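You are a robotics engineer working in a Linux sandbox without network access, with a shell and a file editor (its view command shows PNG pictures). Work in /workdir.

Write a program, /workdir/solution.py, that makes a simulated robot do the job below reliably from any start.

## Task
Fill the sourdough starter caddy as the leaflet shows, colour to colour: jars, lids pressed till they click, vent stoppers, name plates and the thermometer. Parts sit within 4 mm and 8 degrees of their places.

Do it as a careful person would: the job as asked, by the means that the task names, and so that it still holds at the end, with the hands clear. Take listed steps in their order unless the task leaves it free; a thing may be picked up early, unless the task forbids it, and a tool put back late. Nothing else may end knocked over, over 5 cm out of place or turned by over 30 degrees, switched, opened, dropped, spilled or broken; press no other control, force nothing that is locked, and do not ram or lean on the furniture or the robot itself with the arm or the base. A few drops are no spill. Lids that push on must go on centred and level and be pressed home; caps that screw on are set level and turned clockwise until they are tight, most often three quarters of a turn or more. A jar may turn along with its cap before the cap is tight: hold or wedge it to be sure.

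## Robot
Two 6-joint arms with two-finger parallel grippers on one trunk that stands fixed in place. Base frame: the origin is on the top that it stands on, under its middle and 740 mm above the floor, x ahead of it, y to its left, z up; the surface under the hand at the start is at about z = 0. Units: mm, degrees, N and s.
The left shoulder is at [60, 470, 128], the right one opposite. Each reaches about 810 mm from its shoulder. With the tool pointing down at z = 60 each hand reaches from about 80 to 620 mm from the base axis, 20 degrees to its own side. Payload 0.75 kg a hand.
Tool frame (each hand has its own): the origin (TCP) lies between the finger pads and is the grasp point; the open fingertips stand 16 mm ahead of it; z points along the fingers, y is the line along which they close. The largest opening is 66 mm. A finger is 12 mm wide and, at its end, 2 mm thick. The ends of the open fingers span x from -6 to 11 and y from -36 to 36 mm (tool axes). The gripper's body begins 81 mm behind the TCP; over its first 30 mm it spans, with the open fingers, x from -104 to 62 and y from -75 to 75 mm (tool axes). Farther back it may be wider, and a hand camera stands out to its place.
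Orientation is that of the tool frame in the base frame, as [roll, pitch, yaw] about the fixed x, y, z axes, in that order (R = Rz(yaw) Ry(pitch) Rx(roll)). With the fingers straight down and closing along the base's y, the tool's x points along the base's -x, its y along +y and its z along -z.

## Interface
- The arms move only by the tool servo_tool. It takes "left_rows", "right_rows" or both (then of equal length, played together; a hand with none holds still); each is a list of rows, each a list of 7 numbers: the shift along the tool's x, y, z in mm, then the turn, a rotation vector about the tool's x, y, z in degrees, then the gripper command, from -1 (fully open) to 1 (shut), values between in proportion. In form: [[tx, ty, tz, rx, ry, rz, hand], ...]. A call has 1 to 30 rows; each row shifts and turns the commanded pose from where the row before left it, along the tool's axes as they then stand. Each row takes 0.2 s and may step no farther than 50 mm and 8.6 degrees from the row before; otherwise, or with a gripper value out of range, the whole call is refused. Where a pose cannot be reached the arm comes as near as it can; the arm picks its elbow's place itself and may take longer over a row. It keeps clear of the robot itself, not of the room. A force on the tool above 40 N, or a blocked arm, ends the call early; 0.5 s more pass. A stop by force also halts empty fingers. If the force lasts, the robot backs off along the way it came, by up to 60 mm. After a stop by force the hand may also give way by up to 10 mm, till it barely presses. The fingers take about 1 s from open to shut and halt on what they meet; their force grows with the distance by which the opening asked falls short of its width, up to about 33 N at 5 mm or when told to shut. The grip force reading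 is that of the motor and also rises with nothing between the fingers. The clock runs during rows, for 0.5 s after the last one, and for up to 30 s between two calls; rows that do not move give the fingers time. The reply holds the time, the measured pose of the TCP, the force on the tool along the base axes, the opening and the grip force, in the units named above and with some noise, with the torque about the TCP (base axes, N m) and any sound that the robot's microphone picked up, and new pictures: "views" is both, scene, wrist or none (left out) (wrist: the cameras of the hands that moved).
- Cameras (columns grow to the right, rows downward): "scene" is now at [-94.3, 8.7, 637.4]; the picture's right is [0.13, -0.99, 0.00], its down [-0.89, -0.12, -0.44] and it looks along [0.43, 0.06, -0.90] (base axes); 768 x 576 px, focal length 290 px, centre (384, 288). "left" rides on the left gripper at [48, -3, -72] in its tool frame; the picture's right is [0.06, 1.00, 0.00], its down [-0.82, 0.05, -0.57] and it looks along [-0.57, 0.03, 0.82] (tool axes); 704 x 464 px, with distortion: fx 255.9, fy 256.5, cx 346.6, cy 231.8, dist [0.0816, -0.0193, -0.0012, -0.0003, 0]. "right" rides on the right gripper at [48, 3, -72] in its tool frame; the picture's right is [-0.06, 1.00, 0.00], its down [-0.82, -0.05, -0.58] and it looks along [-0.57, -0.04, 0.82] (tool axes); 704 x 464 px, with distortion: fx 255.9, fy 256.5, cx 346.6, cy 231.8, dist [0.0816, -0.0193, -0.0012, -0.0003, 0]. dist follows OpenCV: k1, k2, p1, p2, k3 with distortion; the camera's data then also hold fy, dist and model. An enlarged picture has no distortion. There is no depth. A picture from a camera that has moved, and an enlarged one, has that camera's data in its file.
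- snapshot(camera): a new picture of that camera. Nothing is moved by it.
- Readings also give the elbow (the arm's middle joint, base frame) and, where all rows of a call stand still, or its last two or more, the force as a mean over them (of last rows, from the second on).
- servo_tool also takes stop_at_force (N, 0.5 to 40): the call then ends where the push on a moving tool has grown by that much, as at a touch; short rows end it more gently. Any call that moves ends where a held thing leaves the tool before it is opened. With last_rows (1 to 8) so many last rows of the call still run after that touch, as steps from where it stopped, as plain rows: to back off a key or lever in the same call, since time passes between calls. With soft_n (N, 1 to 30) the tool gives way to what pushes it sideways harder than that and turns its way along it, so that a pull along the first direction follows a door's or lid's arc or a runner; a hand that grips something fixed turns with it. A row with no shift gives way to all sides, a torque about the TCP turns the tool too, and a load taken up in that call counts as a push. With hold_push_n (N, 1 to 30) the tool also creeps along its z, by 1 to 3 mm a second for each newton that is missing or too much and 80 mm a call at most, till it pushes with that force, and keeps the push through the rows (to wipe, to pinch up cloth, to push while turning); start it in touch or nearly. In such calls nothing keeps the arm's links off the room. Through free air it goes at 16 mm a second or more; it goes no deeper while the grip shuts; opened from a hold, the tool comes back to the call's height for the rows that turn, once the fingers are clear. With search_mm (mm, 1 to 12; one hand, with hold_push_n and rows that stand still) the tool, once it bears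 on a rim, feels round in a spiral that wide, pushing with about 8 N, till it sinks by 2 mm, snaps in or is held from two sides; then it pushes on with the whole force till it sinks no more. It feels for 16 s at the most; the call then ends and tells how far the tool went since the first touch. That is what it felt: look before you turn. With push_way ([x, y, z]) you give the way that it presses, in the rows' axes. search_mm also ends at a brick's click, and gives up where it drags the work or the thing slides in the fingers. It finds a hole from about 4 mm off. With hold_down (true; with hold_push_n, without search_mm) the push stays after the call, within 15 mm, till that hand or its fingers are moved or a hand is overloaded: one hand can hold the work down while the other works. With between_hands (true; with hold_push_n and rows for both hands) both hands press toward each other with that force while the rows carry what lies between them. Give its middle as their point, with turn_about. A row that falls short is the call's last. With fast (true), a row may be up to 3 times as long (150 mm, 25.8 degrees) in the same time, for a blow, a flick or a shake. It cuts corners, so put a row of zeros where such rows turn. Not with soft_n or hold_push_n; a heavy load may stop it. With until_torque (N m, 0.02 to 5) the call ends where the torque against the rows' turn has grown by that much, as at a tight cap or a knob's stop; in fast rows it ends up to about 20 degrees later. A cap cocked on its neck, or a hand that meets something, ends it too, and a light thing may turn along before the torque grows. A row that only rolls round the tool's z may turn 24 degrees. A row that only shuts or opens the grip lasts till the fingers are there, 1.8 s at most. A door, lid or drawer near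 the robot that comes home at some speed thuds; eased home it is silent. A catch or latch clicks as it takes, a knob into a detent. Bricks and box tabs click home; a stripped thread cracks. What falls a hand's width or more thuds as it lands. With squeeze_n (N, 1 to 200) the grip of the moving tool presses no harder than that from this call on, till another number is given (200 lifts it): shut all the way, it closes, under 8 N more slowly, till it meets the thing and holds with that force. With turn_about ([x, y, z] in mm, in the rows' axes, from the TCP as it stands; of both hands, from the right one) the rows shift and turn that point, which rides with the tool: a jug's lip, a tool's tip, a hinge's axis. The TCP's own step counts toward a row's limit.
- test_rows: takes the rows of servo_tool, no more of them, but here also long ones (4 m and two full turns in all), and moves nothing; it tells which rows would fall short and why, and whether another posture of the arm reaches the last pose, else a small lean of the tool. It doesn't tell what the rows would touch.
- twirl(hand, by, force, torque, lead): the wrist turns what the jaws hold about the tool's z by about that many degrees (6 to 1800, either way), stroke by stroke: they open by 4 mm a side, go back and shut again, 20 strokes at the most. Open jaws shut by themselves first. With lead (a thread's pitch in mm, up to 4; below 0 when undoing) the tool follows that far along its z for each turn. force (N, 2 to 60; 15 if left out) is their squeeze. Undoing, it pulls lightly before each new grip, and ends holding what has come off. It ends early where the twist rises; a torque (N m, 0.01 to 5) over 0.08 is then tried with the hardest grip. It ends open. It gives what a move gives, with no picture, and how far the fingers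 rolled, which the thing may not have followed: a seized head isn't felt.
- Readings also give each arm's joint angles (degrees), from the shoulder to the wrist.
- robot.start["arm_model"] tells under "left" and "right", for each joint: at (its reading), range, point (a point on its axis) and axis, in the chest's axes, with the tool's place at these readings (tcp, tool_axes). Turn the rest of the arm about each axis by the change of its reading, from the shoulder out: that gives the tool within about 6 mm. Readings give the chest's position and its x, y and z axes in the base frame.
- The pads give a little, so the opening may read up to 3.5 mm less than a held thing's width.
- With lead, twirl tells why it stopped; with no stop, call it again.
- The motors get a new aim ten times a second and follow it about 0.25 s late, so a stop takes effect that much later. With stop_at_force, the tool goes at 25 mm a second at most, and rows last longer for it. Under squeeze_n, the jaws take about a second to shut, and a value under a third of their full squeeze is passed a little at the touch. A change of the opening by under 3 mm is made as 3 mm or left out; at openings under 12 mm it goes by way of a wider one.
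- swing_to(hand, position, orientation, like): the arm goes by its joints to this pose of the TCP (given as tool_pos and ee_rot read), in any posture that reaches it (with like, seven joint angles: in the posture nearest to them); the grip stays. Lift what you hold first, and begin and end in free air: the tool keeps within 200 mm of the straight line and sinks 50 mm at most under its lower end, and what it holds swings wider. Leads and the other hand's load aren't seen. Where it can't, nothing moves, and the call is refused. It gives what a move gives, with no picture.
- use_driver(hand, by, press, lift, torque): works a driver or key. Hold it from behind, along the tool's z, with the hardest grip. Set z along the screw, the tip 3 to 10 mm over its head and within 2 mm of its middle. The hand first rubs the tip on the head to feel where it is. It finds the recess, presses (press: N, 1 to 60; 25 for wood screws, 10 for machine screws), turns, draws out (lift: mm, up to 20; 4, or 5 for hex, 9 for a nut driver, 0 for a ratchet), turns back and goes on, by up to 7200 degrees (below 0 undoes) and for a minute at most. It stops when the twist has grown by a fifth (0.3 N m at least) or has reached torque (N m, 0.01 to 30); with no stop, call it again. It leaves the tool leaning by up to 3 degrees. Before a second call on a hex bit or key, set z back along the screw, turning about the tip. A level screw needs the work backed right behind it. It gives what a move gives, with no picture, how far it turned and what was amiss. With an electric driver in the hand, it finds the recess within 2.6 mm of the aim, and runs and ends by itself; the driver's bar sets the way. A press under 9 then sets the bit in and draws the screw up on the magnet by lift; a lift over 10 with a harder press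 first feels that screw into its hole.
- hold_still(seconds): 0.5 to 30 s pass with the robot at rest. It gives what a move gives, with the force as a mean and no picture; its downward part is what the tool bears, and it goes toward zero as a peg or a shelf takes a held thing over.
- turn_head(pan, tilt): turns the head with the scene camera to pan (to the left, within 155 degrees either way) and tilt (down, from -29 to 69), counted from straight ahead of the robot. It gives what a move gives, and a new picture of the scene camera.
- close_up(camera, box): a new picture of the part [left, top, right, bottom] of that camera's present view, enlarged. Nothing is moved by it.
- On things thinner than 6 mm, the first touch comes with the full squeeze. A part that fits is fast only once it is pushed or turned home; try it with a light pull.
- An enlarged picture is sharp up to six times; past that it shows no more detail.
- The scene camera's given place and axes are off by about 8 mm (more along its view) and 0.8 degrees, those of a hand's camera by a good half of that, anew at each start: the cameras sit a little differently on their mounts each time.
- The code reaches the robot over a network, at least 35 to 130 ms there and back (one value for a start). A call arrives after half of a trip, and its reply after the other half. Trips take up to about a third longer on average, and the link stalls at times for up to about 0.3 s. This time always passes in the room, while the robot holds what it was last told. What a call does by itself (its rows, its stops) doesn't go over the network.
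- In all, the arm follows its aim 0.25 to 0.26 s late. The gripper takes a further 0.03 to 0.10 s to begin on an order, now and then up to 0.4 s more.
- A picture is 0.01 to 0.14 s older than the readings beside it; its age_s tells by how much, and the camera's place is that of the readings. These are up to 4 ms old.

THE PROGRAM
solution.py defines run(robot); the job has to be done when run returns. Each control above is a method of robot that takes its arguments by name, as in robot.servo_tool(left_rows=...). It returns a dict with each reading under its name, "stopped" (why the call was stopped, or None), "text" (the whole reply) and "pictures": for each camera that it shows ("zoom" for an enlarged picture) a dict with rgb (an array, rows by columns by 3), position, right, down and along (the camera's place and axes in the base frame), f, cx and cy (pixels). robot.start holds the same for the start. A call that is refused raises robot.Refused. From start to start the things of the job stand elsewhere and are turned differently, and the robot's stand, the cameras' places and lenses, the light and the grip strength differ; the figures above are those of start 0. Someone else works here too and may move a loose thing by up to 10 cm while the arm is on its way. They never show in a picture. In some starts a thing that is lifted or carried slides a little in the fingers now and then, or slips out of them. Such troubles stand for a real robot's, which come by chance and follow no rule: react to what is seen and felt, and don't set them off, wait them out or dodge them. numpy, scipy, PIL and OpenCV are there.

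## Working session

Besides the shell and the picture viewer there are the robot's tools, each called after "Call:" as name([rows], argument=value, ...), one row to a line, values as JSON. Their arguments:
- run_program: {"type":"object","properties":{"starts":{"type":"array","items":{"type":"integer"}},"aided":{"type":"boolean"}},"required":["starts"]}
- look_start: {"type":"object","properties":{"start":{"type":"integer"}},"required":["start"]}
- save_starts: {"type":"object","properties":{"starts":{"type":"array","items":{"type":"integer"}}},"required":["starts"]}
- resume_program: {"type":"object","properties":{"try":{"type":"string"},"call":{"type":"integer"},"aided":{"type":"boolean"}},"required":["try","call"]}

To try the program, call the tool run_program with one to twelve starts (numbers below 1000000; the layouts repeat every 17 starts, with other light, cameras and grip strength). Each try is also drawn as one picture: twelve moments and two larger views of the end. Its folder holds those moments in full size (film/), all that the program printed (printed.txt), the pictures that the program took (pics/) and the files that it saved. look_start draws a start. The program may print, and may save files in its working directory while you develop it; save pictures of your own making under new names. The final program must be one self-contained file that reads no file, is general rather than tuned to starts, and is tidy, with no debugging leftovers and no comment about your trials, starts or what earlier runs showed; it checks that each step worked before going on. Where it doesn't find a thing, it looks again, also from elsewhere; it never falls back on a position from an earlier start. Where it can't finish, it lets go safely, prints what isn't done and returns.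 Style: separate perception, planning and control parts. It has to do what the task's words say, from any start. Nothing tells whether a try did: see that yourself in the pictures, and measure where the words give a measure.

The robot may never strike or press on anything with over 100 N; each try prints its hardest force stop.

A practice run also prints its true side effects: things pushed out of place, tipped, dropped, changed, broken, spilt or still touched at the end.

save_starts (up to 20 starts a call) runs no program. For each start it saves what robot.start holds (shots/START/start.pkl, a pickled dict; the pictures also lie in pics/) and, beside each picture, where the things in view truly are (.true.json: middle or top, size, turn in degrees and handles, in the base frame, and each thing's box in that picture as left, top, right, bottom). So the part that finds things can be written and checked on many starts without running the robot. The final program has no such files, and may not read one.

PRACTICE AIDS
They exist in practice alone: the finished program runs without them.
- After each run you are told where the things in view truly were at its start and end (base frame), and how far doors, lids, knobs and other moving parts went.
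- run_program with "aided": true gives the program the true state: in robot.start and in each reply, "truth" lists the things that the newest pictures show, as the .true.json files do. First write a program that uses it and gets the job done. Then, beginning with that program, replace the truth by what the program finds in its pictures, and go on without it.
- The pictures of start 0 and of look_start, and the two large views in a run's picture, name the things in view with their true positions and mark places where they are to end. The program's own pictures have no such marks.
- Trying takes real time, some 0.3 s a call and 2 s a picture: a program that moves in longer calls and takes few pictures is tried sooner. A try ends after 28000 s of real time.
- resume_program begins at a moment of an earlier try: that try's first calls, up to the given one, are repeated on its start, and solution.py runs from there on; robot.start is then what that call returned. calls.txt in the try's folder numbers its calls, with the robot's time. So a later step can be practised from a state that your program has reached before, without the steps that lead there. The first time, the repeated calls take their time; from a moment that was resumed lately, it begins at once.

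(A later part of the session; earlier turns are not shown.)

```bash
cd /workdir; cat src/30_find.py
```

```text
# ======================================================================================
# Perception: finding things
# ======================================================================================

def find_camera_mount(views, nominal):
    """The camera's pose in the tool frame, from views that are posed in the tool frame."""
    offsets = grid(range(-12, 13), range(-11, 12), range(-16, 17, 2))
    score = 0
    for view in views:
        edges, = finger_outline(view, np.eye(4))
        dark = cv2.GaussianBlur(likeness(view.rgb, "dark"), (0, 0), 2)
        pixels = view.project(edges.points[::2] + offsets[:, None])
        inside, outside = (sample(dark, pixels + way * edges.normals[::2], np.nan) for way in (3, -3))
        score = score + np.nansum(inside - outside, 1)
    fit = fit_pose(views, finger_outline, shift(offsets[score.argmax()]), [6] * 3 + [0.3] * 3, (6, 4, 2, 2))
    dbg('fingers', fit.support, difference(fit.pose, np.eye(4)))  #dbg
    return inverse(fit.pose) @ nominal if fit.support > 0.5 else None


def steel_on_wood(view, scale):
    """Bright lines next to wood, for a picture with about so many pixels to the mm."""
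    steel = likeness(view.rgb, "steel")
    ridges = cv2.GaussianBlur(steel, (0, 0), 2 * scale) - cv2.GaussianBlur(steel, (0, 0), 6 * scale)
    wood = cv2.GaussianBlur(likeness(view.rgb, "wood"), (0, 0), 6 * scale)
    return np.clip(ridges, -0.5, 0.5) * np.minimum(3 * wood, 1) * (view.cover() > 5e3)


def find_caddy_roughly_known(view, caddy, pivot):
    """The caddy in a view whose own pose may be off by some degrees about the pivot."""
    evidence = steel_on_wood(view, view.focal / length(caddy[:3, 3] - view.pose[:3, 3]))
    points = placed(caddy, np.concatenate(steel_curves())[::3, 0])
    angles = np.arange(-8.75, 9, 1.25)
    swings = shift(pivot) @ frame(turn(grid(angles, angles, angles))) @ shift(-pivot)
    fits = []
    for rise in (-8, 0, 8):
        score = sample(evidence, view.project(placed(swings, points + rise * Z))).sum(1)
        fits += [fit_pose([view], caddy_outline, swing @ shift(rise * Z) @ caddy, [30] * 3 + [5] * 3, (9, 6, 4, 3, 2))
                 for swing in swings[np.argsort(-score)[:2]]]
    return max(fits, key=lambda fit: fit.count)


def from_above(view, height, step=4):
    """Evenly spaced spots on a level square round the robot's work, and their colours."""
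    steps = np.arange(-840, 841, step, dtype=np.float32)
    spots = np.stack(np.broadcast_arrays(300 + steps, steps[:, None], np.float32(height)), -1)
    return spots, sample(view.rgb, view.project(spots))


def find_table(view):
    spots, rgb = from_above(view, 0)
    seen = cv2.morphologyEx(np.uint8(likeness(rgb, "table") > 0.95), cv2.MORPH_OPEN, np.ones((9, 9)))
    xs, ys = spots[0, seen.sum(0) > 100, 0], spots[seen.sum(1) > 60, 0, 1]
    return box(np.ptp(xs) / 2, np.ptp(ys) / 2, -30, 0, (xs[0] + xs[-1]) / 2, (ys[0] + ys[-1]) / 2)


def best_rectangles(spots, evidence, shape, count):
    """Scores and poses, up to half a turn, with which a box's footprint covers most evidence."""
    middle, step = (len(spots) // 2,) * 2, spots[0, 1, 0] - spots[0, 0, 0]
    for _ in range(count):
        places = []
        for yaw in range(-90, 90, 3):
            turning = cv2.getRotationMatrix2D(middle, yaw, 1)
            turned = cv2.warpAffine(evidence, turning, evidence.shape)
            _, score, _, pixel = cv2.minMaxLoc(cv2.blur(turned, (int(2 * shape.a / step), int(2 * shape.b / step))))
            column, row = (cv2.invertAffineTransform(turning) @ (*pixel, 1)).round().clip(0, len(spots) - 1)
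            places.append((score, frame(about(Z, yaw), spots[int(row), int(column)] * [1, 1, 0])))
        score, pose = max(places, key=lambda place: place[0])
        evidence = evidence * (shape.at(pose).distance(spots) > 10)
        yield score, pose


def find_slabs(view, table, slab, cue, count):
    spots, rgb = from_above(view, slab.high)
    return best_rectangles(spots, likeness(rgb, cue) * (table.distance(spots) < slab.high + 1), slab, count)


def fit_slab(view, outline, poses, spread, solids=()):
    view = view.around(poses[0][:3, 3], 260)
    sight = unit(poses[0][:3, 3] - view.pose[:3, 3])
    offsets = grid(range(-20, 21, 4), range(-20, 21, 4), np.linspace(-1, 1, 7) * spread[2]) @ [X, Y, sight]
    poses = seek(view, outline, poses, offsets, 3, solids)
    fits = [fit_pose([view], outline, pose, spread, (14, 10, 6, 4, 3, 2, 2), solids) for pose in poses]
    return max(fits, key=lambda fit: fit.count)


def find_caddy(view, table):
    (_, pose), = find_slabs(view, table, BOARD, "wood", 1)
    return fit_slab(view, caddy_outline, [pose, pose @ frame(about(Z, 180))], [30, 30, 0.1, 0.01, 0.01, 10])


def find_mats(view, table):
    """The parts boards, the left one first."""
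    fits = [fit_slab(view, mat_outline, [pose], [40, 40, 40, 3, 3, 10]) for _, pose in find_slabs(view, table, MAT, "mat", 2)]
    return sorted(fits, key=lambda fit: -fit.pose[1, 3])


def levelling(view, fits):
    """The change of the camera's pose that puts flat things, fitted freely, on the table."""
    eye = view.pose[:3, 3]

    def change(values):
        return shift(eye + values[0] * Z) @ frame(turn([*values[1:], 0])) @ shift(-eye)

    def residuals(values):
        misses = [np.linalg.solve(np.linalg.cholesky(fit.covariance[2:5, 2:5]),
                                  difference(change(values) @ fit.pose, levelled(fit.pose))[2:5]) for fit in fits]
        return np.r_[np.concatenate(misses) / 2, values / [12, 1, 1]]

    return change(least_squares(residuals, np.zeros(3), loss="soft_l1").x)


def levelled(pose):
    return frame(about(Z, heading(pose[:3, 0])), pose[:3, 3] * [1, 1, 0])


def find_leaflet(view, table):
    middle = table.pose[:3, 3] + 0.6 * table.a * X
    poses = [frame(about(Z, yaw) @ about(Y, LEAFLET_LEAN), middle) for yaw in range(-24, 25, 4)]
    poses = seek(view.shrunk(3), leaflet_outline, poses, grid(range(-160, 161, 10), range(-400, 401, 12), [0]), 2)
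    fits = [fit_pose([view], leaflet_outline, pose, [20, 20, 0.1, 0.1, 0.1, 5], (12, 8, 4, 3)) for pose in poses[:2]]
    return max(fits, key=lambda fit: fit.count)


def read_colour_order(view, leaflet):
    """The colours of the lids from left to right in the leaflet's last panel, the view from above."""
    spots = grid([0], np.arange(-LEAFLET.b, -LEAFLET.b / 2 + 2), np.arange(20, 0.35 * LEAFLET.high))
    rgb = sample(view.rgb, view.project(placed(leaflet, spots))).reshape(len(set(spots[:, 1])), -1, 3)
    lids = {}
    for colour in COLOURS:
        _, strength, _, (_, across) = cv2.minMaxLoc(cv2.blur(likeness(rgb, colour), (13, 13)))
        if strength > 0.15:
            lids[colour] = across
    dbg('leaflet', lids)  #dbg
    if len(lids) == len(COLOURS) and np.ptp(np.diff(sorted(lids.values()))) < 9:
        return sorted(lids, key=lids.get, reverse=True)
    return None


@functools.cache
def surface(kind):
    """Points on a part's surface."""
    points = []
    for solid in SHAPES[kind]:
        corners = solid.corners(12)
        foot, top = corners[corners[:, 2] == solid.low], corners[corners[:, 2] == solid.high]
        points.extend(np.linspace(foot, top, int((solid.high - solid.low) / 15) + 2))
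    return np.concatenate(points)


def hovering(bench, kind, pose):
    """How far a part's lowest point is over what lies under it."""
    points = placed(pose, surface(kind))
    return (points[:, 2] - bench.floor(points + 0.1 * (pose[:3, 3] - points))).min()


def brought_to_rest(view, bench, kind, pose):
    """Slides a pose along the line of sight till the part rests on what lies under it."""
    sight = view.pose[:3, 3] - pose[:3, 3]
    poses = [shift(rise * sight / sight[2]) @ pose for rise in sorted(range(-12, 19), key=abs)]
    return min(poses, key=lambda pose: max(abs(hovering(bench, kind, pose)), 0.6))


def is_level(pose):
    """Whether a part stands on an end or lies on its side."""
    return abs((angle_between(pose[:3, 2], Z) + 45) % 90 - 45) < 4


def can_rest(bench, part, pose):
    """Whether a part is level, or else has an edge or a thing to lean on."""
    points = placed(pose, surface(part.kind))
    return (is_level(pose) or part.kind == "stopper" or np.ptp(bench.floor(points)) > 0
            or gaps(bench.others(part) + bench.fittings(), points).min() < 4)


def standing_out(view, colour, scale):
    """A map of the pixels that have a colour; for none, of those that are whiter than the ground."""
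    if colour:
        return likeness(view.rgb, colour)
    blue = view.rgb[..., 2]
    ground = cv2.medianBlur(blue, 2 * int(32 * scale) + 1)
    return likeness(view.rgb, "grey") * ramp(blue / (ground + np.float32(1)), 0.95, 1.2)


def likely_spots(view, bench, colour, count):
    """Places on the table, the likeliest first, that have a colour and hold no known part."""
    view = view.shrunk(2)
    scale = view.scale(view.at_height(view.centre, 0))
    known = bench.others() + ROBOT_BASE + ([] if colour else [LEAFLET.at(bench.leaflet)])
    evidence = standing_out(view, colour, scale) * (view.cover(known) > 5e3)
    evidence = cv2.GaussianBlur(evidence, (0, 0), 6 * scale)
    rows, columns = np.nonzero((evidence >= cv2.dilate(evidence, np.ones((11, 11)))) & (evidence > 0.08))
    spots = view.at_height(np.c_[columns, rows][np.argsort(-evidence[rows, columns])], 20)
    behind, aside, _ = placed(inverse(bench.leaflet), spots).T
    on_leaflet = (behind > 15) & (np.abs(aside) < LEAFLET.b + 0.4 * behind)
    chosen = []
    for spot in spots[(bench.table.distance(spots) < 21) & ~on_leaflet]:
        if len(chosen) < count and all(length(spot - other) > 22 for other in chosen):
            chosen.append(spot)
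    return chosen


def perches(view, bench, kind):
    """Spots in view on the jars or lids that this kind of part goes on."""
    spots = [placed(home, 14 * spoke) for home in bench.homes(kind) for spoke in spokes(4) if kind in BENEATH]
    return [spot for spot in spots if view.shows(spot, 10)]


def resting_poses(view, bench, part, spot):
    """The ways in which a part may lie so that its most telling side is seen at a spot."""
    for rotation in RESTING[part.kind]:
        landmark = rotation @ part_outline(part)(view, frame(rotation, spot))[0].points.mean(0)
        rise = landmark[2] - (surface(part.kind) @ rotation[2]).min()
        low, high = (bench.floor(view.at_height(view.project(spot), rise + level) - landmark * (part.kind == "jar"))
                     for level in (MAT.high / 2, LID_TOP))
        floor = high if high == LID_TOP else min(low, BOARD.high)
        yield frame(rotation, view.at_height(view.project(spot), floor + rise) - landmark)


def mark_of(fit):
    """How much to believe in a part's fit; upright is the likeliest."""
    return fit.support * min(1, fit.count / 25) + 0.06 * fit.pose[2, 2]


def solidity(view, part, pose):
    """How much of a stopper's cap has its colour; the outlines of the other parts tell enough."""
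    if part.kind != "stopper":
        return 1
    cap = placed(pose, np.r_[3 * spokes(8), 6 * spokes(16)] + 12 * Z)
    return likeness(sample(view.rgb, view.project(cap)), "grey").mean()


def leftover(view, part, pose):
    """Of what has a part's colour in and closely round its outline, the share that lies outside."""
    if not part.colour:
        return 0
    zones, pixels = np.zeros(view.rgb.shape[:2], np.uint8), view.project(placed(pose, surface(part.kind)))
    for zone, rim in ((1, 9), (2, 1.5)):
        paint(zones, pixels, zone, int(rim * view.scale(pose[:3, 3])))
    alike = likeness(view.rgb, part.colour)
    return alike[zones == 1].sum() / (alike[zones > 0].sum() + 0.03 * (zones == 2).sum() + 1)


def is_convincing(fit, kind):
    return mark_of(fit) > (0.78 if kind == "stopper" else 0.55)


def mouth_evidence(view, pose, solids):
    """Is above zero if the view shows a jar's glass mouth where a pose has it, and below if it shows none."""
    spans = np.maximum(np.array([1.5, 1, 0.6, 0.4]) * view.scale(pose[:3, 3]), 2)
    fit = fit_pose([view], mouth_outline, pose, [1, 1, 1, 1.5, 1.5, 1.5], spans, solids)
    return fit.count - 0.55 * fit.in_sight


def fit_loose_part(view, bench, part, spot, guesses=()):
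    """The best of a part's resting poses near a spot, and of some guesses."""
    view = view.around(spot, 35 if part.kind == "stopper" else 85)
    others, spans = bench.others(part) + bench.fittings()[-1:], np.array([5, 4, 3, 2, 2]) * max(1, view.scale(spot) / 2)
    steps = np.arange(-10, 11, 2) if part.kind == "stopper" else np.arange(-20, 21, 2.5)
    offsets, blur = grid(steps, steps, [0]), 1.6 * view.scale(spot)
    for home in bench.homes(part.kind):
        if length(view.project(home[:3, 3]) - view.project(spot)) < 40 * view.scale(spot):
            pose, = seek(view, part_outline(part, sunk=True), [home], offsets / 3, blur, others)
            fit = fit_pose([view], part_outline(part, sunk=True), pose, [3, 3, 0.3, 0.3, 0.3, 0.5], spans, others)
            if fit.support > 0.65 and solidity(view, part, fit.pose) > 0.7:
                return replace(fit, pose=frame(fit.pose[:3, :3], [*fit.pose[:2, 3], home[2, 3]]))
    poses = seek(view, part_outline(part), resting_poses(view, bench, part, spot), offsets, blur, others)
    best_by_tilt = {round(pose[2, 2], 2): pose for pose in reversed(poses)}
    starts = [(pose, 1 if is_level(pose) else 8) for pose in best_by_tilt.values()]
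    starts += [(pose, 8) for pose in poses[:2] + seek(view, part_outline(part), guesses, offsets, blur, others)]

    def fitted(pose, lean):
        lean = min(lean, 1.5) if part.kind == "stopper" or (part.kind == "plate" and pose[2, 2] > 0.9) else lean
        return fit_pose([view], part_outline(part), pose, [10, 10, 3, lean, lean, 8], spans, others)

    def merit(fit):
        as_guessed = sum(fit.pose[:3, 2] @ guess[:3, 2] for guess in guesses)
        return mark_of(fit) - 0.6 * leftover(view, part, fit.pose) + 0.3 * can_rest(bench, part, fit.pose) + 0.08 * as_guessed

    fit = max(itertools.starmap(fitted, starts), key=merit)
    if part.kind == "jar" and abs(fit.pose[2, 2]) < 0.8:
        other = fitted(fit.pose @ JAR_REVERSED, 8)
        dbg('  mouth', [round(mouth_evidence(view, pose, others)) for pose in (fit.pose, other.pose)], fit.support, other.support)  #dbg
        fit = replace(max(fit, other, key=lambda way: mouth_evidence(view, way.pose, others)),
                      support=max(fit.support, other.support))
    return replace(fit, pose=brought_to_rest(view, bench, part.kind, fit.pose),
                   support=fit.support * ramp(solidity(view, part, fit.pose), -0.5, 0.25))


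def read_plate(view, part, pose):
    """Turns the pose of a lying plate face up, with the lettering in its upper half."""
    if part.kind != "plate" or pose[2, 2] > 0.9:
        return pose
    pose = pose @ frame(about(Z, 180 * (pose[2, 1] > 0)))
    upper, lower = (sample(view.rgb, view.project(placed(pose, grid(range(-18, 19), [-2.5], way * np.arange(3, 9)))))
                    for way in (1, -1))
    dbg('  lettering', upper.std(0), lower.std(0))  #dbg
    return pose @ frame(about(Y, 180 * (lower.std(0).sum() > upper.std(0).sum())))


def laid_thermometer(bench, dial, bearing):
    """How the thermometer rests with its dial over a spot and its stem along a bearing."""
    reaches, height = np.arange(10, 112, 4), bench.floor(dial) + DIAL.a
    floors = bench.floor(dial + reaches[:, None] * about(Z, bearing)[:, 0])
    rise = np.degrees(np.arctan2(floors + STEM.a - height, reaches).max())
    return frame(about(Z, bearing) @ about(Y, -90 - rise), [*dial[:2], height]) @ shift(-DIAL_MIDDLE)


def fit_thermometer(view, bench, part, dial, bearing):
    """Finds a lying thermometer's stem near a guess, then tries the dial all along that line."""
    poses = [laid_thermometer(bench, dial, bearing + swing) for swing in np.arange(-15, 16, 1.5)]
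    view, outline, others = view.around(poses[10][:3, 3], 100), part_outline(part), bench.others(part)
    scale, axes = view.scale(dial), about(Z, bearing)

    def best_fit(starts):
        spans = np.array([5, 4, 3, 2, 2]) * max(0.8, scale / 2)
        return max((fit_pose([view], outline, start, [10, 10, 1.5, 2, 2, 8], spans, others) for start in starts), key=mark_of)

    fit = best_fit(seek(view, outline, poses, grid(range(-21, 22, 3), range(-14, 15), [0]) @ axes.T, max(1.7, 0.8 * scale), others)[:10])
    fit = best_fit(shift(np.arange(-18, 19, 3)[:, None] * axes[:, 0]) @ fit.pose)
    return replace(fit, pose=brought_to_rest(view, bench, part.kind, fit.pose))


def is_within_work(bench, points, margin):
    """Whether points lie, by a margin, over the table and within reach."""
    reach = np.min([length((points - shoulder)[..., :2]) for shoulder in SHOULDER.values()], 0)
    return (replace(bench.table, low=-500, high=500).distance(points) < -margin) & (reach < 775 - margin)


def thermometer_fits(view, bench, part):
    """Fits the thermometer, either way round, to the clearest thin lines not accounted for."""
    spots, rgb = from_above(view, 10, 2)
    thin = ramp(cv2.absdiff(rgb, cv2.medianBlur(rgb, 9)).max(-1).astype(np.float32), 6, 22)
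    known = bench.others() + bench.fittings() + bench.mat_rims() + ROBOT_BASE
    known += [replace(LEAFLET, a=12, b=LEAFLET.b + 8, low=-8).at(bench.leaflet), BOARD.at(bench.caddy)]
    thin *= (sample(view.cover(known), view.project(spots)) > 5e3) & is_within_work(bench, spots, 15)
    for strength, stem in best_rectangles(spots, thin, box(45, 2, 0, 10), 4):
        if strength > 0.2:
            for dial in placed(stem, [(55, 0, 10), (-55, 0, 10)]):
                fit = fit_thermometer(view, bench, part, dial, heading(stem[:3, 3] - dial))
                yield replace(fit, support=fit.support * min(1, 0.5 + strength))


def suspicion(bench, fit, kind):
    """Is raised by a fit at the table's edge, and by each time that a part was sought there in vain."""
    middle = fit.pose[:3, 3]
    in_vain = sum(sought == kind and length(spot - middle) < 25 for sought, spot in bench.mirages)
    return 0.3 * (in_vain + (not is_within_work(bench, middle, 50)))


def find_parts(view, bench):
    """Gives a pose to each part that has none and that the view shows."""
    for colour, kinds in [(colour, STEPS) for colour in COLOURS] + [(None, ["thermometer"]), (None, ["stopper"])]:
        wanted = [part for part in bench.parts if part.pose is None and part.colour == colour and part.kind in kinds]
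        if not wanted:
            continue
        if kinds == ["thermometer"]:
            finds = [(fit, "thermometer") for fit in thermometer_fits(view, bench, wanted[0])]
        else:
            spots = likely_spots(view, bench, colour, len(wanted) + (2 if colour else 10))
            finds = [(fit_loose_part(view, bench, part, spot), kind)
                     for kind, part in {part.kind: part for part in wanted}.items()
                     for spot in spots + perches(view, bench, kind)]
        finds.sort(key=lambda find: suspicion(bench, *find) - mark_of(find[0]))
        dbg(colour, [(k[:3], round(float(mark_of(f)), 2), f.pose[:2, 3].round().tolist()) for f, k in finds[:len(wanted) + 2]])  #dbg
        for fit, kind in finds:
            takers = [part for part in wanted if part.kind == kind and part.pose is None]
            core = placed(fit.pose, surface(kind) * 0.7)
            if takers and is_convincing(fit, kind) and all((solid.distance(core) < 0).mean() < 0.15 for solid in bench.others()):
                takers[0].pose = read_plate(view, takers[0], fit.pose)


def refit(views, outline, pose, spread, solids=(), axes=np.eye(3)):
    """Fits an outline that is known to within twice its spread (mm and degrees along the axes)."""
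    scale = views[-1].scale(pose[:3, 3])
    offsets = grid(*(1.5 * np.arange(-int(1.4 * doubt), int(1.4 * doubt) + 1) for doubt in spread[:3])) @ axes.T
    start, = seek(views[-1], outline, [pose], offsets[np.argsort(length(offsets))], min(1.2 * scale, 4), solids)
    return fit_pose(views, outline, start, spread, np.maximum(np.array([2.5, 1.5, 1, 0.6, 0.4]) * scale, 2), solids, axes, pose)


def steadied(view, part, pose, expected):
    """Keeps a stopper at its expected distance if it is seen end on, where its chamfer misleads."""
    sight = unit(view.pose[:3, 3] - pose[:3, 3])
    doubt = (part.kind == "stopper") * ramp(angle_between(sight, pose[:3, 2]), 24, 16)
    return shift(doubt * sight * (sight @ (expected - pose)[:3, 3])) @ pose


def refit_part(views, bench, part, pose, spread):
    sunk = part.place is not None or any(length((home - pose)[:3, 3]) < 15 for home in bench.homes(part.kind))
    fit = refit(views, part_outline(part, sunk), pose, spread, bench.others(part))
    return replace(fit, pose=steadied(views[-1], part, fit.pose, pose))


def find_part_nearby(view, bench, part):
    """How a part lies that is close to where it was thought to be; None if it is not there."""
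    if part.kind == "thermometer":
        fit = fit_thermometer(view, bench, part, placed(part.pose, DIAL_MIDDLE), heading(-part.pose[:3, 2]))
    else:
        spot = placed(part.pose, part_outline(part)(view, part.pose)[0].points.mean(0))
        fit = fit_loose_part(view, bench, part, spot, [part.pose])
    pose = read_plate(view, part, aligned(part.kind, fit.pose, part.pose))
    dbg('  nearby', mark_of(fit), difference(pose, part.pose))  #dbg
    return pose if mark_of(fit) > 0.6 else None


def trace_stem(view, pose, hinge):
    """Pivots a held thermometer about its dial till its stem ends where the view's upright line does."""
    smooth = cv2.GaussianBlur(view.rgb.astype(np.float32), (0, 0), 1.2)
    down, across = (np.abs(slope).max(-1) for slope in np.gradient(smooth, axis=(0, 1)))
    upright, level = (slope / (slope + 1.5) for slope in ((across - down - 0.4).clip(0), (down - 0.3 * across - 1).clip(0)))
    cover, dial = view.cover([replace(DIAL, a=18, b=18).at(pose)]), placed(pose, DIAL.high * Z)
    for step in (1, 0.125):
        outward = np.cross(pose[:3, 2], hinge)
        swings = step * grid(range(-40, 41), np.arange(-7, 8) * 0.2)
        turns = turn(swings @ [hinge, outward])
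        poses = shift(dial) @ frame(turns) @ shift(-dial) @ pose
        points = placed(poses, np.linspace(STEM.low, STEM.high, 80)[:, None] * Z)
        ends = placed(poses, STEM_TIP.low * Z) + STEM_TIP.a * turns @ outward
        left, middle, right = (view.project(points + way * STEM.a * hinge) for way in (-1, 0, 1))
        evidence = (sample(upright, left) + sample(upright, right)) / 2 - 1.5 * sample(level, middle)
        seen = length(np.gradient(middle, axis=1)) * view.shows(points, 3) * (sample(cover, middle) > view.depth(points))
        score = (seen * (evidence - 0.25)).sum(1) + 3 * sample(level, view.project(ends))
        best = (score - np.where(view.shows(ends, 3), 0.05, 2) * length(swings)).argmax()
        pose = poses[best]
    return Fit(pose, seen[best] @ (evidence[best] > 0.25) / max(seen[best].sum(), 20), seen[best].sum())


def fit_in_hand(view, tool, part, held, sunk=False):
    """The pose of a held part in the tool frame; it can slide and pivot between the pads."""
    outline, scale, axes = part_outline(part, sunk), view.scale(tool[:3, 3]), tool[:3, :3]
    if part.kind != "stopper":      # the fingers hide nothing that is between them, but they shade a stopper's sides
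        view = replace(view, blinds=[])
    if part.kind == "thermometer":
        pose = tool @ held if sunk else trace_stem(view, tool @ held, axes[:, 1]).pose
        fit = refit([view], outline, pose, [4, 0.3, 4, 0.7, 1, 0.7], axes=axes)
        fit = fit if sunk else trace_stem(view, fit.pose, axes[:, 1])
    else:
        pivoted = tool @ shift(FINGERTIP / 2) @ frame(about(Y, range(-60, 61, 6))) @ shift(-FINGERTIP / 2) @ held
        offsets = grid(np.arange(-9, 10, 1.5), [0], np.arange(-9, 13, 1.5)) @ axes.T
        starts = [tool @ held] + seek(view, outline, pivoted, offsets, 0.8 * scale)[:2]
        spans = np.maximum(np.array([2.5, 1.5, 1, 0.6, 0.4]) * scale, 2)
        fits = [fit_pose([view], outline, start, [3, 0.3, 3, 0.7, 8, 0.7], spans, (), axes, tool @ held) for start in starts]
        fit = max(fits, key=lambda fit: fit.count * (1.05 if fit is fits[0] else 1))
    return replace(fit, pose=aligned(part.kind, inverse(tool) @ steadied(view, part, fit.pose, tool @ held), held))
```

```bash
cd /workdir; cat src/40_plan.py
```

```text
# ======================================================================================
# Planning: grips, places to regrip, and ways through the air
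# ======================================================================================

@dataclass
class Handling:
    """How a kind of part is held and put in its place."""
    width: float        # between the fingers
    height: float       # of the grip on the part's axis
    depth: float        # of that point behind the fingers' ends
    hover: float        # from where the hand comes straight down on it, or with it
    travel: float       # from the rim of its place down to its seat
    slack: float        # the height over its seat up to which it counts as in
    touch: float        # the force by which it is known to have come to rest
    lean_cost: float    # of putting it in with a hand that leans by 30 degrees


HANDLING = {
    "jar": Handling(52, 12, 13, 70, 16.5, 7, 12, 2.0),
    "lid": Handling(55, -2, 4.5, 50, 11, 6.5, 8, 4.0),
    "stopper": Handling(18, 6.5, 5.5, 50, 11, 4, 8, 1.5),
    "plate": Handling(52, 7, 9, 55, 9.5, 4, 7, 0.7),
    "thermometer": Handling(34, 53, 9, 65, 40, 20, 6, 0.1),
}
# How a part can be set down on the way: its tilt, the number of headings, the cost of the risk.
LAYOVERS = {
    "jar": [(0, 1, 0), (90, 8, 2)],
    "lid": [(0, 1, 0), (90, 4, 8)],
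    "stopper": [(0, 1, 2), (90, 8, 3)],
    "plate": [(0, 18, 5), (-90, 8, 2)],
    "thermometer": [(82, 8, 1)],
}
PARKED = {side: backward(side, frame(about(Y, 180), shoulder * [0, 0.915, 0] + [300, 0, 320]))
          for side, shoulder in SHOULDER.items()}
LOWEST_JOINTS = np.array([-170, -95, 30, -140, 15, -166])
HIGHEST_JOINTS = np.array([170, 66, 170, 140, 119, 166])
GRIP_ANGLES = sorted({way * angle for way in (1, -1) for angle in (0, 8, 16, 24, 32, 40, 48, 56, 64, 72, 80, 90, 105, 120, 135)})
END_ON = 30         # the grip angle at which the hand's camera looks along the part's axis
MARGIN = 4.0        # that the fingers keep from the boards' edges, where they can
REGRIP_COST = 6.0
WORK_MIDDLE = np.array([300, 0])


@dataclass
class Move:
    """One hand takes a part at a tool pose, to set it down at a pose of the part or to drag it there."""
    side: str
    take: np.ndarray
    target: np.ndarray
    opening: float      # shut fingers drag


def openings(kind, margin=MARGIN):
    """How wide the fingers are to take a part, and to leave it."""
    return min(HANDLING[kind].width + 6 + 2.5 * margin, FULL_OPENING), HANDLING[kind].width + 8


@functools.cache
def grips(kind):
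    """Tool poses in the part's frame; those in one row hold the part alike."""
    headings = np.arange(90, 450, 180 if kind == "plate" else 15)
    rotations = about(Z, headings) @ about(Y, np.array(GRIP_ANGLES)[:, None] + 180)
    poses = frame(rotations, HANDLING[kind].height * Z) @ shift(HANDLING[kind].depth * Z - FINGERTIP)
    return poses.reshape(-1, 1, 4, 4) if kind == "plate" else poses


def centred(kind, held):
    """A part's pose in the tool frame, once the shutting fingers have lined it up."""
    if kind == "plate":
        rotation = turn_between(held[:3, 0], np.sign(held[1, 0]) * Y)
    else:
        rotation = turn_between(held[:3, 2], held[:3, 2] * [1, 0, 1])
    gripped = HANDLING[kind].height * Z
    return frame(rotation @ held[:3, :3], placed(held, gripped) * [1, 0, 1]) @ shift(-gripped)


def blindness(kind, held):
    """The cost of seating a part so held that the camera cannot tell where its lower end is."""
    angle = np.degrees(np.arctan2(held[..., 0, 2], -held[..., 2, 2]))
    if kind == "thermometer":
        return np.where((angle > 47) & (angle < 100), ((angle - 82) / 10) ** 2, np.inf)
    return {"stopper": 3, "plate": 9}.get(kind, 0) * ramp(np.abs(angle - END_ON), 15, 3)


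def lifted(tool, height):
    """A tool pose raised without closing in on what is between its fingers."""
    across = tool[..., :3, 1]
    return shift(height * unit(Z - across * across[..., 2:])) @ tool


def posture_cost(model, tools, hover):
    """Infinite where the arm cannot get to the poses and above them, high near its limits."""
    joints = model.joints(np.array([tools, lifted(tools, hover)]))
    room = np.minimum(joints - LOWEST_JOINTS, HIGHEST_JOINTS - joints).min(0)
    cost = (ramp(room, [10, 8, 25, 60, 15, 40], np.zeros(6)) ** 2 * [1, 1, 4, 2, 2, 0.5]).sum(-1)
    cost += (tools[..., 2, 1] / 0.25) ** 2 + 0.2 * (joints[0, ..., 5] / 180) ** 2
    past_mast = MAST.distance(np.linspace(*forward(model.side, joints[0])[1:], 8)).min(0) > 60
    return np.where((room > 0).all(-1) & (np.abs(tools[..., 2, 1]) < 0.6) & past_mast, cost, np.inf)


class Planner:
    """Plans for one part, or for an empty hand, among everything else on the bench."""

    def __init__(self, bench, models, part=None, margin=MARGIN):
        self.bench, self.models, self.part, self.margin = bench, models, part, margin
        self.ground = [replace(bench.table, a=2000, b=2000)] + bench.walls()
        self.ground += [replace(slab, a=slab.a + margin, b=slab.b + margin) for slab in bench.slabs()]
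        self.things = bench.others(part) + bench.fittings() + ROBOT_BASE + [LEAFLET.at(bench.leaflet)]

    def crowding_cost(self, tools, opening):
        """Infinite where the hand would touch something on its way down, high where it is close."""
        balls = hand_balls(opening)
        points = placed(np.array([lifted(tools, height) for height in (0, 20, 50)]), balls[:, :3])
        to_things = (gaps(self.things, points, 60) - balls[:, 3]).min((0, 2))
        to_ground = gaps(self.ground, points[0], 60) - balls[:, 3]
        gap = np.minimum(to_things, to_ground[:, balls[:, 2] < -25].min(1) - 3)
        overhang = (self.bench.table.distance(points[0] * [1, 1, 0] - 15 * Z) + balls[:, 3]).max(1)
        intrusion = (balls[:, 3] - gaps(KEEP_OUT, points, 60)).max((0, 2))
        cost = 5 * ramp(gap, 13, 0) ** 2 + ((overhang - 30).clip(0) / 25) ** 2 + ((intrusion + 13).clip(0) / 5) ** 2
        return np.where((gap > 0.5) & (to_ground.min(1) > 0.5), cost, np.inf)

    def free_spots(self):
        """Level spots with room around them, spread over the table."""
        spots = grid(range(100, 561, 20), range(-460, 461, 20), [0])
        floors = self.bench.floor(spots[:, None] + np.r_[spokes(12) * 25, spokes(16) * 45])
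        spots[:, 2] = floors.max(1)
        room = gaps(self.things + KEEP_OUT, spots + 12 * Z, 110) * (np.ptp(floors, axis=1) == 0) * (spots[:, 2] < BOARD.high)
        chosen = []
        for spot in spots[np.argsort(np.abs(spots[:, 1]) / 20 - room)][:(room > 55).sum()]:
            if all(length(spot - other) > 45 + abs(spot[1]) / 4 for other in chosen):
                chosen.append(spot)
        return chosen

    def layovers(self):
        """Poses in which the part can be set down to be taken anew, each with a cost of its own."""
        kind = self.part.kind
        for slot in self.bench.slots() if kind == "plate" else []:
            if gaps(self.bench.others(), slot[None, :3, 3]) > 10:
                yield from ((slot @ frame(about(Z, way)), 2) for way in (0, 180))
        for spot in self.free_spots():
            for tilt, count, cost in LAYOVERS[kind]:
                for rotation in orientations(tilt, count):
                    pose = frame(rotation, spot - (surface(kind) @ rotation[2]).min() * Z)
                    points = placed(pose, surface(kind))
                    if gaps(self.things, points).min() > 25 and np.ptp(self.bench.floor(points)) == 0:
                        yield pose, cost + length(spot - self.part.pose[:3, 3]) / 1000

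    def stances(self, tools, lean_cost=1.0):
        """For each hand, the cost of tool poses, things around aside."""
        leaning = lean_cost * (angle_between(tools[..., :3, 2], -Z) / 30) ** 2
        leaning += 3 * ramp(tools[..., 2, 0], -0.3, -0.8)      # the camera would look past the work
        return np.array([posture_cost(model, tools, HANDLING[self.part.kind].hover) + leaning + self.wariness(side, tools)
                         for side, model in self.models.items()])

    def add_crowding(self, costs, tools, opening):
        possible = np.isfinite(costs).any(0)
        if possible.any():
            costs[:, possible] += self.crowding_cost(tools[possible], opening)

    def wariness(self, side, tools):
        """A cost on tool poses like those with which a hand has failed, that grows fast if it fails again."""
        weights = np.c_[np.full((3, 3), 40), [1, 1, 0.5]]
        return 1.5 * sum(ramp(np.abs((tools - tool)[..., :3, :] * weights).max((-1, -2)), 32, 4)
                         for failed, tool in self.bench.setbacks if failed == side) ** 2

    def off_ground(self, tools):
        """Tool poses raised till the fingers' ends clear the ground, and the cost of the shallower grip."""
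        handling = HANDLING[self.part.kind]
        ends = placed(tools, hand_balls(handling.width + 8)[:12, :3])
        rise = (self.bench.floor(ends) + 0.7 - ends[..., 2]).max(-1).clip(0)
        return shift(rise[..., None] * Z) @ tools, np.where(rise < handling.depth + 1, 1.5 * np.sqrt(rise), np.inf)

    def way_to_put(self, held, target):
        """For a part in the hand: the target, or failing that a layover, and the tool pose there."""
        kind = self.part.kind
        spun = frame(about(Z, np.arange(0, 360, 360 if kind == "plate" else 10))) @ inverse(held)

        def best_at(pose, extra):
            costs = self.stances(pose @ spun)
            self.add_crowding(costs, self.off_ground(pose @ spun)[0], openings(kind)[1] - 2)
            return costs.min() + extra, pose, pose @ spun[costs.argmin()]

        best = (np.inf,) if target is None else best_at(target, blindness(kind, held) if self.bench.is_on_caddy(target) else 0)
        if np.isinf(best[0]):
            best = min(itertools.starmap(best_at, self.layovers()), key=lambda option: option[0], default=best)
        dbg('  put', best[0], best[-1] is not None and len(best) > 1 and best[1] is target)  #dbg
        return best[1:] if np.isfinite(best[0]) else None

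    def spare_stance(self):
        """A tool pose with the fingertips just over a free spot."""
        spots = shift(np.array(self.free_spots()) + 24 * Z)
        tools = (spots[:, None] @ frame(orientations(180, 8))).reshape(-1, 4, 4)
        return tools[(self.stances(tools)[0] + self.crowding_cost(tools, FULL_OPENING)).argmin()]

    def next_move(self, seat):
        """The first move of the cheapest way to the seat."""
        kind = self.part.kind
        poses, extras = [self.part.pose, seat], [np.inf, 0]
        takes, shallow = self.off_ground(self.part.pose @ grips(kind))
        tools = [takes, seat @ grips(kind)]
        costs = [self.stances(takes) + shallow,
                 self.stances(tools[1], HANDLING[kind].lean_cost) + blindness(kind, inverse(grips(kind)))]
        for stop, opening in enumerate(openings(kind, self.margin)):
            self.add_crowding(costs[stop], tools[stop], opening)
        checked, way = {0, 1}, self.cheapest_way(costs, extras)
        if way[0] > 2 * REGRIP_COST:
            for pose, extra in self.layovers():
                raised, shallow = self.off_ground(pose @ grips(kind))
                poses.append(pose)
                extras.append(extra)
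                tools.append(raised)
                costs.append(self.stances(raised) + shallow)
            way = self.cheapest_way(costs, extras)
        while unchecked := {stop for stop, _ in way[1]} - checked:
            for stop in unchecked:
                self.add_crowding(costs[stop], tools[stop], openings(kind)[0])
            checked |= unchecked
            way = self.cheapest_way(costs, extras)
        dbg('plan', self.part, way[0], [(stop, poses[stop][:2, 3].round().tolist(), 'LR'[hold[0]], GRIP_ANGLES[hold[1] // (1 + (kind == 'plate'))]) for stop, hold in way[1]])  #dbg
        if not way[1]:
            return None
        stop, hold = way[1][0]
        take = takes[hold[1], costs[0][hold].argmin()]
        return Move(list(self.models)[hold[0]], take, poses[stop], openings(kind, self.margin)[0])

    def drag_move(self):
        """For a part that no grip fits: a move that draws it into the open under the shut fingers."""
        kind, pose = self.part.kind, self.part.pose
        points = placed(pose, surface(kind))
        top = [*placed(pose, HANDLING[kind].height * Z)[:2], points[:, 2].max()]
        bearings, leans = grid(range(0, 360, 30), (0, -25, 25, 45)).T
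        tools = frame(about(Z, bearings) @ about(Y, 180 + leans), top) @ shift(-FINGERTIP)
        costs = self.stances(tools)
        self.add_crowding(costs, shift(4 * Z) @ tools, 0)
        walls = self.things + [slab for slab in self.ground if slab.high > points[:, 2].min() + 4]

        def room(way):
            inward = length(pose[:2, 3] - WORK_MIDDLE) - length(pose[:2, 3] + way[:2] - WORK_MIDDLE)
            return sum(gaps(walls, points + share * way, 40).min() for share in (0.3, 0.6, 1)) + 0.2 * inward

        side, tool = np.unravel_index(costs.argmin(), costs.shape)
        move = Move(list(self.models)[side], tools[tool], shift(max(30 * spokes(16), key=room)) @ pose, 0)
        dbg('drag', costs.min(), difference(move.target, pose))  #dbg
        return move if np.isfinite(costs.min()) else None

    @staticmethod
    def cheapest_way(costs, extras):
        """The cost and the (stop, (hand, grip)) legs of the best way from stop 0 to stop 1."""
        holding = np.array([cost.min(-1).ravel() for cost in costs])
        remaining = np.where(np.arange(len(costs)) == 1, 0, np.inf)
        for _ in range(4):
            putting = holding + (remaining + extras)[:, None]
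            taking = holding + putting.min(0)
            remaining = np.minimum(remaining, REGRIP_COST + taking.min(1))
        stop, legs = 0, []
        while stop != 1 and np.isfinite(remaining[0]):
            hold = taking[stop].argmin()
            stop = int(putting[:, hold].argmin())
            legs.append((stop, np.unravel_index(hold, costs[0].shape[:2])))
        return remaining[0], legs

    def clearances(self, side, joints, opening, load=None):
        """How near the arm and its load (points in the tool frame) come to anything."""
        balls = hand_balls(opening)
        if load is not None:
            balls = np.r_[balls, np.c_[load, np.zeros(len(load))]]
        _, wrist, elbow = forward(side, joints)
        forearm = np.linspace(wrist, elbow, 6, axis=1)
        points = np.concatenate([placed(self.models[side].tool(joints), balls[:, :3]), forearm], 1)
        return (gaps(self.things + self.ground + KEEP_OUT, points) - np.r_[balls[:, 3], [45] * 6]).min(1)

    def raised(self, side, joints, height):
        """The joints with the tool at a height, drawn in as far as the arm's reach demands."""
        model = self.models[side]
        tool = model.tool(joints)
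        tool[2, 3] = max(height, tool[2, 3])
        while (joints := model.joints(tool))[2] < LOWEST_JOINTS[2]:
            tool[:3, 3] -= 4 * about(Z, joints[0])[:, 0]
        return joints.clip(LOWEST_JOINTS, HIGHEST_JOINTS)

    def route(self, side, start, goal, opening, load=None):
        """Joint waypoints of a low way that keeps its distance from everything, if there is one."""
        heights = self.models[side].tool(np.array([start, goal]))[:, 2, 3]
        best = (-10, None)
        for detour, rise in itertools.product(range(4), (-np.inf, 0, 30, 60, 100, 140, 190)):
            up, down = ([end] + [np.r_[self.raised(side, end, low + share * (heights.max() + rise - low))[:5], end[5]]
                                 for share in (0.5, 1)] for end, low in zip((start, goal), heights))
            tucked = [np.r_[end[0], PARKED[side][1:5], end[5]] for end in (start, goal)]
            across = ([], [np.r_[down[-1][0], up[-1][1:]]], [np.r_[up[-1][0], down[-1][1:]]], tucked)[detour]
            waypoints = np.array(up + across + down[::-1])
            path = np.vstack([np.linspace(a, b, int(np.abs((b - a) / [2, 2, 3, 4, 4, 10]).max()) + 2)
                              for a, b in zip(waypoints, waypoints[1:])])
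            free = self.clearances(side, path, opening, load)
            gone = np.r_[0, np.cumsum(length(np.diff(forward(side, path)[0][:, :3, 3], axis=0)))]
            needed = np.minimum(np.minimum(free[0] + gone / 6, free[-1] + (gone[-1] - gone) / 6) - 3, 22)
            best = max(best, ((free - needed).min(), waypoints[1:]), key=lambda option: option[0])
            if best[0] >= 0:
                break
        return best[1]
```

```bash
cd /workdir; cat src/60_control.py
```

```text
# ======================================================================================
# Control: the link to the robot, its head and its arms
# ======================================================================================

class Trouble(Exception):
    """A step did not go as planned."""


class Link:
    """Passes calls to the robot and keeps its newest readings."""

    def __init__(self, robot):
        self.robot = robot
        self.readings = robot.start
        self.clicks = 0

    def call(self, name, **arguments):
        try:
            reply = getattr(self.robot, name)(**arguments)
        except self.robot.Refused as refusal:
            raise Trouble(f"{name} was refused: {refusal}") from None
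        if "left_tool_pos" in reply:
            self.readings = reply
        self.clicks += any(sound in str(reply.get("heard")) for sound in ("click", "snap"))
        if reply.get("heard"): dbg('  HEARD', reply["heard"])  #dbg
        return reply

    def close_up(self, camera, box):
        return self.call("close_up", camera=camera, box=[int(edge) for edge in box])["pictures"]["zoom"]


class Head:
    """The scene camera; its view is pieced together from enlarged pictures."""

    def __init__(self, link):
        self.link = link
        self.mount = np.eye(4)      # the camera's true pose in the frame of its reported one

    def look(self, pan=0):
        rows, columns = np.array(self.link.call("turn_head", pan=pan, tilt=60)["pictures"]["scene"]["rgb"].shape[:2]) // 3
        tiles = [[self.link.close_up("scene", np.array([i, j, i + 1, j + 1]) * [columns, rows, columns, rows])
                  for i in range(3)] for j in range(3)]
        first = tiles[0][0]
        view = View(np.vstack([np.hstack([tile["rgb"] for tile in row]) for row in tiles]), first["f"],
                    np.array([first["cx"], first["cy"]]) - 0.5, camera_pose(first) @ self.mount)
        view.rgb = cv2.transform(view.rgb, np.diag(colour_gains(view, grid(range(100, 600, 10), range(-500, 500, 10), [0]))))
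        return view


class Arm:
    """Moves one arm through joint angles, allowing for its sag and for the play from friction."""

    PLAY = np.array([0.16, 0.3, 0.05, 0.15, 0.16, 0.2])
    PLAY_PER_LEVER = np.array([0, 0.1, 0.09, 0.1, 0.18, 0])
    SAG_PER_LEVER = np.array([0, 0.16, 0.08, 0.25, 0.12, 0])
    JERK = np.array([0.04, 0.1, 0.1, 0.14, 0.1, 0.1])
    STIFFNESS = np.array([3.0, 4.3, 6.2, 1.1, 3.0, 0.27])       # N m a degree

    def __init__(self, link, side):
        self.link, self.side = link, side
        picture = link.call("snapshot", camera=side)["pictures"][side]
        self.lens = View(picture["rgb"], picture["f"], np.array([picture["cx"], picture["cy"]]), camera_pose(picture))
        self.model = ArmModel(side, inverse(forward(side, self.joints)[0]) @ self.lens.pose)
        self.aim = self.joints              # the joint angles that the motors were last sent to
        self.lean = np.zeros(6)             # the way in which each joint was last driven
        self.bias = np.zeros(6)             # what the model of sag and play leaves unexplained
        self.grip = 1 - 2 * min(self.opening, FULL_OPENING) / FULL_OPENING
        self.gains = np.ones(3)             # even out the camera's colour cast

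    def reading(self, name):
        return self.link.readings[f"{self.side}_{name}"]

    @property
    def opening(self):
        return self.reading("width")

    @property
    def lift_force(self):
        return self.reading("contact_force")[2]

    @property
    def joints(self):
        """The joint readings, made finer with the reading of the tool's position."""
        joints = np.delete(self.reading("joint angles"), 2) * JOINT_SIGNS[self.side]
        slopes = jacobian(self.side, joints)
        miss = self.reading("tool_pos") - forward(self.side, joints)[0][:3, 3]
        return joints + slopes.T @ np.linalg.solve(slopes @ slopes.T + np.eye(3), miss)

    @property
    def tool(self):
        return self.model.tool(self.joints)

    def lead(self, joints):
        """How far the aim must be ahead of the joints to keep them going as they lean."""
        lever = -jacobian(self.side, joints, (0, 0, -110))[2]
        return self.lean * (self.PLAY + self.PLAY_PER_LEVER * np.abs(lever)) - self.SAG_PER_LEVER * lever

    def send(self, aims, **options):
        """Plays rows that lead through the aims, splitting those that are too long."""
        path = [self.aim]
        for aim in aims:
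            step = difference(*forward(self.side, [aim, path[-1]])[0])
            path.extend(np.linspace(path[-1], aim, int(max(length(step[:3]) / 45, length(step[3:]) / 7.5)) + 2)[1:])
        poses = forward(self.side, path)[0]
        steps = inverse(poses[:-1]) @ poses[1:]
        rows = np.c_[steps[:, :3, 3], turn_vector(steps[:, :3, :3]), np.full(len(steps), self.grip)]
        for first in range(0, len(rows), 30):
            reply = self.link.call("servo_tool", **{f"{self.side}_rows": rows[first:first + 30].tolist()}, **options)
            self.aim = path[min(first + 30, len(rows))]
            if reply["stopped"] or "out of reach" in reply["text"]:
                self.aim, self.bias = self.joints, np.zeros(6)
                raise Trouble(reply["stopped"] or "the arm fell short")

    def swing(self, joints):
        """Goes by the robot's own way to some joint angles, which also makes the aim known."""
        pose = forward(self.side, joints)[0]
        self.link.call("swing_to", hand=self.side, position=pose[:3, 3].tolist(),
                       orientation=Rotation.from_matrix(pose[:3, :3]).as_euler("xyz", degrees=True).tolist(),
                       like=np.insert(joints * JOINT_SIGNS[self.side], 2, 0).tolist())
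        self.aim, self.lean, self.bias = joints, np.zeros(6), np.zeros(6)

    def drive(self, goals, free=True, slack=0.05):
        """Takes the joints through some angles, a row each; in free air it learns from the miss."""
        aims, reached, driven = [], self.joints, np.zeros(6, bool)
        for goal in goals:
            moves = np.abs(goal - reached) > slack
            self.lean = np.where(moves, np.sign(goal - reached), self.lean)
            reached, driven = np.where(moves, goal, reached), driven | moves
            aims.append(np.where(driven, reached + self.bias + self.lead(reached), self.aim))
        self.send(aims)
        if free:
            self.bias = np.where(driven, self.aim - self.joints - self.lead(self.joints), self.bias).clip(-1, 1)

    def follow(self, waypoints, pace=25.0, free=True):
        """Drives through joint waypoints at up to so many mm a row, easing in and out."""
        path = np.vstack([self.joints, waypoints])
        path = np.vstack([path[:1]] + [np.linspace(a, b, 13)[1:] for a, b in zip(path, path[1:])])
        poses = forward(self.side, path)[0]
        steps = inverse(poses[:-1]) @ poses[1:]
        effort = np.max([length(steps[:, :3, 3]) / pace, length(turn_vector(steps[:, :3, :3])) / 7,
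                         np.abs(np.diff(path, axis=0)).max(1) / 12], 0)
        effort = np.r_[0, np.cumsum(effort + 1e-6)]
        rows = np.arange(int(effort[-1] + min(effort[-1], 2.5)) + 1)
        progress = np.cumsum(np.minimum(np.minimum(rows + 1, rows[::-1] + 0.6), 3))
        progress = progress / progress[-1] * effort[-1]
        self.drive(np.array([np.interp(progress, effort, angles) for angles in path.T]).T, free)

    def move(self, pose, pace=12.0, free=True):
        """Takes the tool to a nearby pose along a straight line."""
        start = self.tool
        shares = np.linspace(0, 1, 5)[1:, None]
        self.follow(self.model.joints(nudged(start, shares * difference(pose, start))), pace, free)

    def nudge(self, slopes, miss):
        """Makes up a miss with as few joints as will do, since each moves in jerks."""
        best = (np.inf, None)
        for count in (1, 2, 3):
            for chosen in map(list, itertools.combinations(range(5), count)):
                part = slopes[:, chosen]
                step = np.linalg.solve(part.T @ part + 0.2 * np.eye(count), part.T @ miss)
                jerk = np.where(np.sign(step) == self.lean[chosen], 1, 1.5) * self.JERK[chosen]
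                cost = length(part @ step - miss) ** 2 + ((part * jerk) ** 2).sum() + 0.2 * step @ step
                best = min(best, (cost, np.eye(6)[:, chosen] @ step), key=lambda option: option[0])
        self.drive([self.joints + best[1]], slack=1e-3)

    def settle(self, pose, point, sideways, upward, tries=10, slant=Z):
        """Brings a point of the tool to where the pose has it, along and across an upward slant."""
        measure = np.linalg.inv(np.c_[X, Y, slant])
        weights = np.diag([1, 1, min(1, 1.5 * sideways / upward)])
        log = []  #dbg
        for attempt in range(tries):
            miss = measure @ (placed(pose, point) - placed(self.tool, point))
            log.append(str(miss))  #dbg
            if self.lift_force > 14:
                self.push(self.joints, point, 0)
                log.append('BEARS')  #dbg
                break
            askew = length(difference(pose, self.tool)[3:]) > 1.8
            if length(miss[:2]) < sideways * (1 + attempt / 10) and abs(miss[2]) < upward and not askew:
                break
            if askew or length(miss[:2]) > 4 or abs(miss[2]) > 10:
                self.move(pose, pace=6)
            else:
                miss[2] *= abs(miss[2]) > 0.8 * upward
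                self.nudge(weights @ measure @ self.model.slopes(self.joints, point), weights @ miss)
        dbg('  settle', len(log) - 1, ' '.join(log), difference(self.tool, pose)[3:])  #dbg

    def height_over(self, pose, point):
        return (placed(self.tool, point) - placed(pose, point))[2]

    def thread(self, pose, point):
        """Lets a point of the tool sink through its place in the pose, by the shoulder alone."""
        joints = self.model.joints(pose)
        slopes = self.model.slopes(joints, point)
        rise = np.eye(6)[1] / slopes[2, 1]
        self.settle(self.model.tool(joints + 6 * rise), point, 0.5, 2.5, slant=slopes @ rise)
        height = self.height_over(pose, point)
        self.drive([self.joints - share * (height + 3) * rise for share in (0.4, 0.7, 1)], free=False)
        dbg('  poised', np.linalg.inv(np.c_[X, Y, slopes @ rise]) @ (placed(self.tool, point) - placed(pose, point)), self.lift_force)  #dbg

    def lower(self, pose, point, force, overshoot):
        """Lowers a point of the tool toward a pose, and a little beyond, till it bears on something."""
        before, height = np.inf, self.height_over(pose, point)
        log = []  #dbg
        while -overshoot < height < before - 2:
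            self.move(shift((height - np.clip(height / 2, 4.5, 10)) * Z) @ pose, pace=5, free=False)
            log.append('%.1f/%.0fN' % (self.height_over(pose, point), self.lift_force))  #dbg
            if self.height_over(pose, point) > height - 2:
                self.push(self.joints, point, force)
                log.append('p%.1f' % self.height_over(pose, point))  #dbg
            before, height = height, self.height_over(pose, point)
        dbg('  lower', *log, difference(self.tool, pose))  #dbg
        self.push(self.joints, point, 0)

    def push(self, joints, point, force):
        """Has a point of the tool push straight down; the shoulder drives, the other joints hold."""
        self.lean = np.eye(6)[1] * (force > 0)
        torques = -force * np.degrees(self.model.slopes(joints, point)[2]) / 1000
        self.send(np.linspace(self.aim, joints + self.lead(joints) + torques / self.STIFFNESS, 3)[1:])

    def press_till_click(self, point):
        """Presses harder and harder, from a touch, till something is heard or the force nears its limit."""
        joints, heard = self.joints, self.link.clicks
        log = []  #dbg
        for force in (13, 18, 23, 27, 30, 33, 35, 37):
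            joints[1] = self.joints[1]
            self.push(joints, point, force)
            log.append('e%.0f:%s' % (force, self.reading("contact_force")))  #dbg
            if self.link.clicks > heard or length(np.array(self.reading("contact_force"))) > 35:
                break
        dbg('  press', *log, self.link.clicks - heard)  #dbg
        self.push(self.joints, point, 0)

        self.grip = float(np.clip(1 - 2 * opening / FULL_OPENING, -1, 1))
        self.send([self.aim])

    def look(self, points=None):
        """A view from the hand's camera, enlarged so far that it still takes in the points."""
        size = np.array(self.lens.rgb.shape[1::-1])
        middle, share = size * [0.5, 0.4], 0.7
        if points is not None:
            pixels = replace(self.lens, pose=self.tool @ self.model.camera).project(points)
            middle, share = (pixels.min(0) + pixels.max(0)) / 2, np.clip((np.ptp(pixels, axis=0) / size).max(), 0.3, 0.9)
        half = share * size / 2
        middle = middle.clip(half, size - half)
        picture = self.link.close_up(self.side, np.r_[middle - half, middle + half])
        tool, opening = self.tool, min(self.opening, FULL_OPENING)
        return View(cv2.transform(picture["rgb"], np.diag(self.gains)), picture["f"], np.array([picture["cx"], picture["cy"]]) - 0.5,
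                    tool @ self.model.camera, [placed(tool, hull) for hull in finger_hulls(opening)],
                    self.joints, opening)
```

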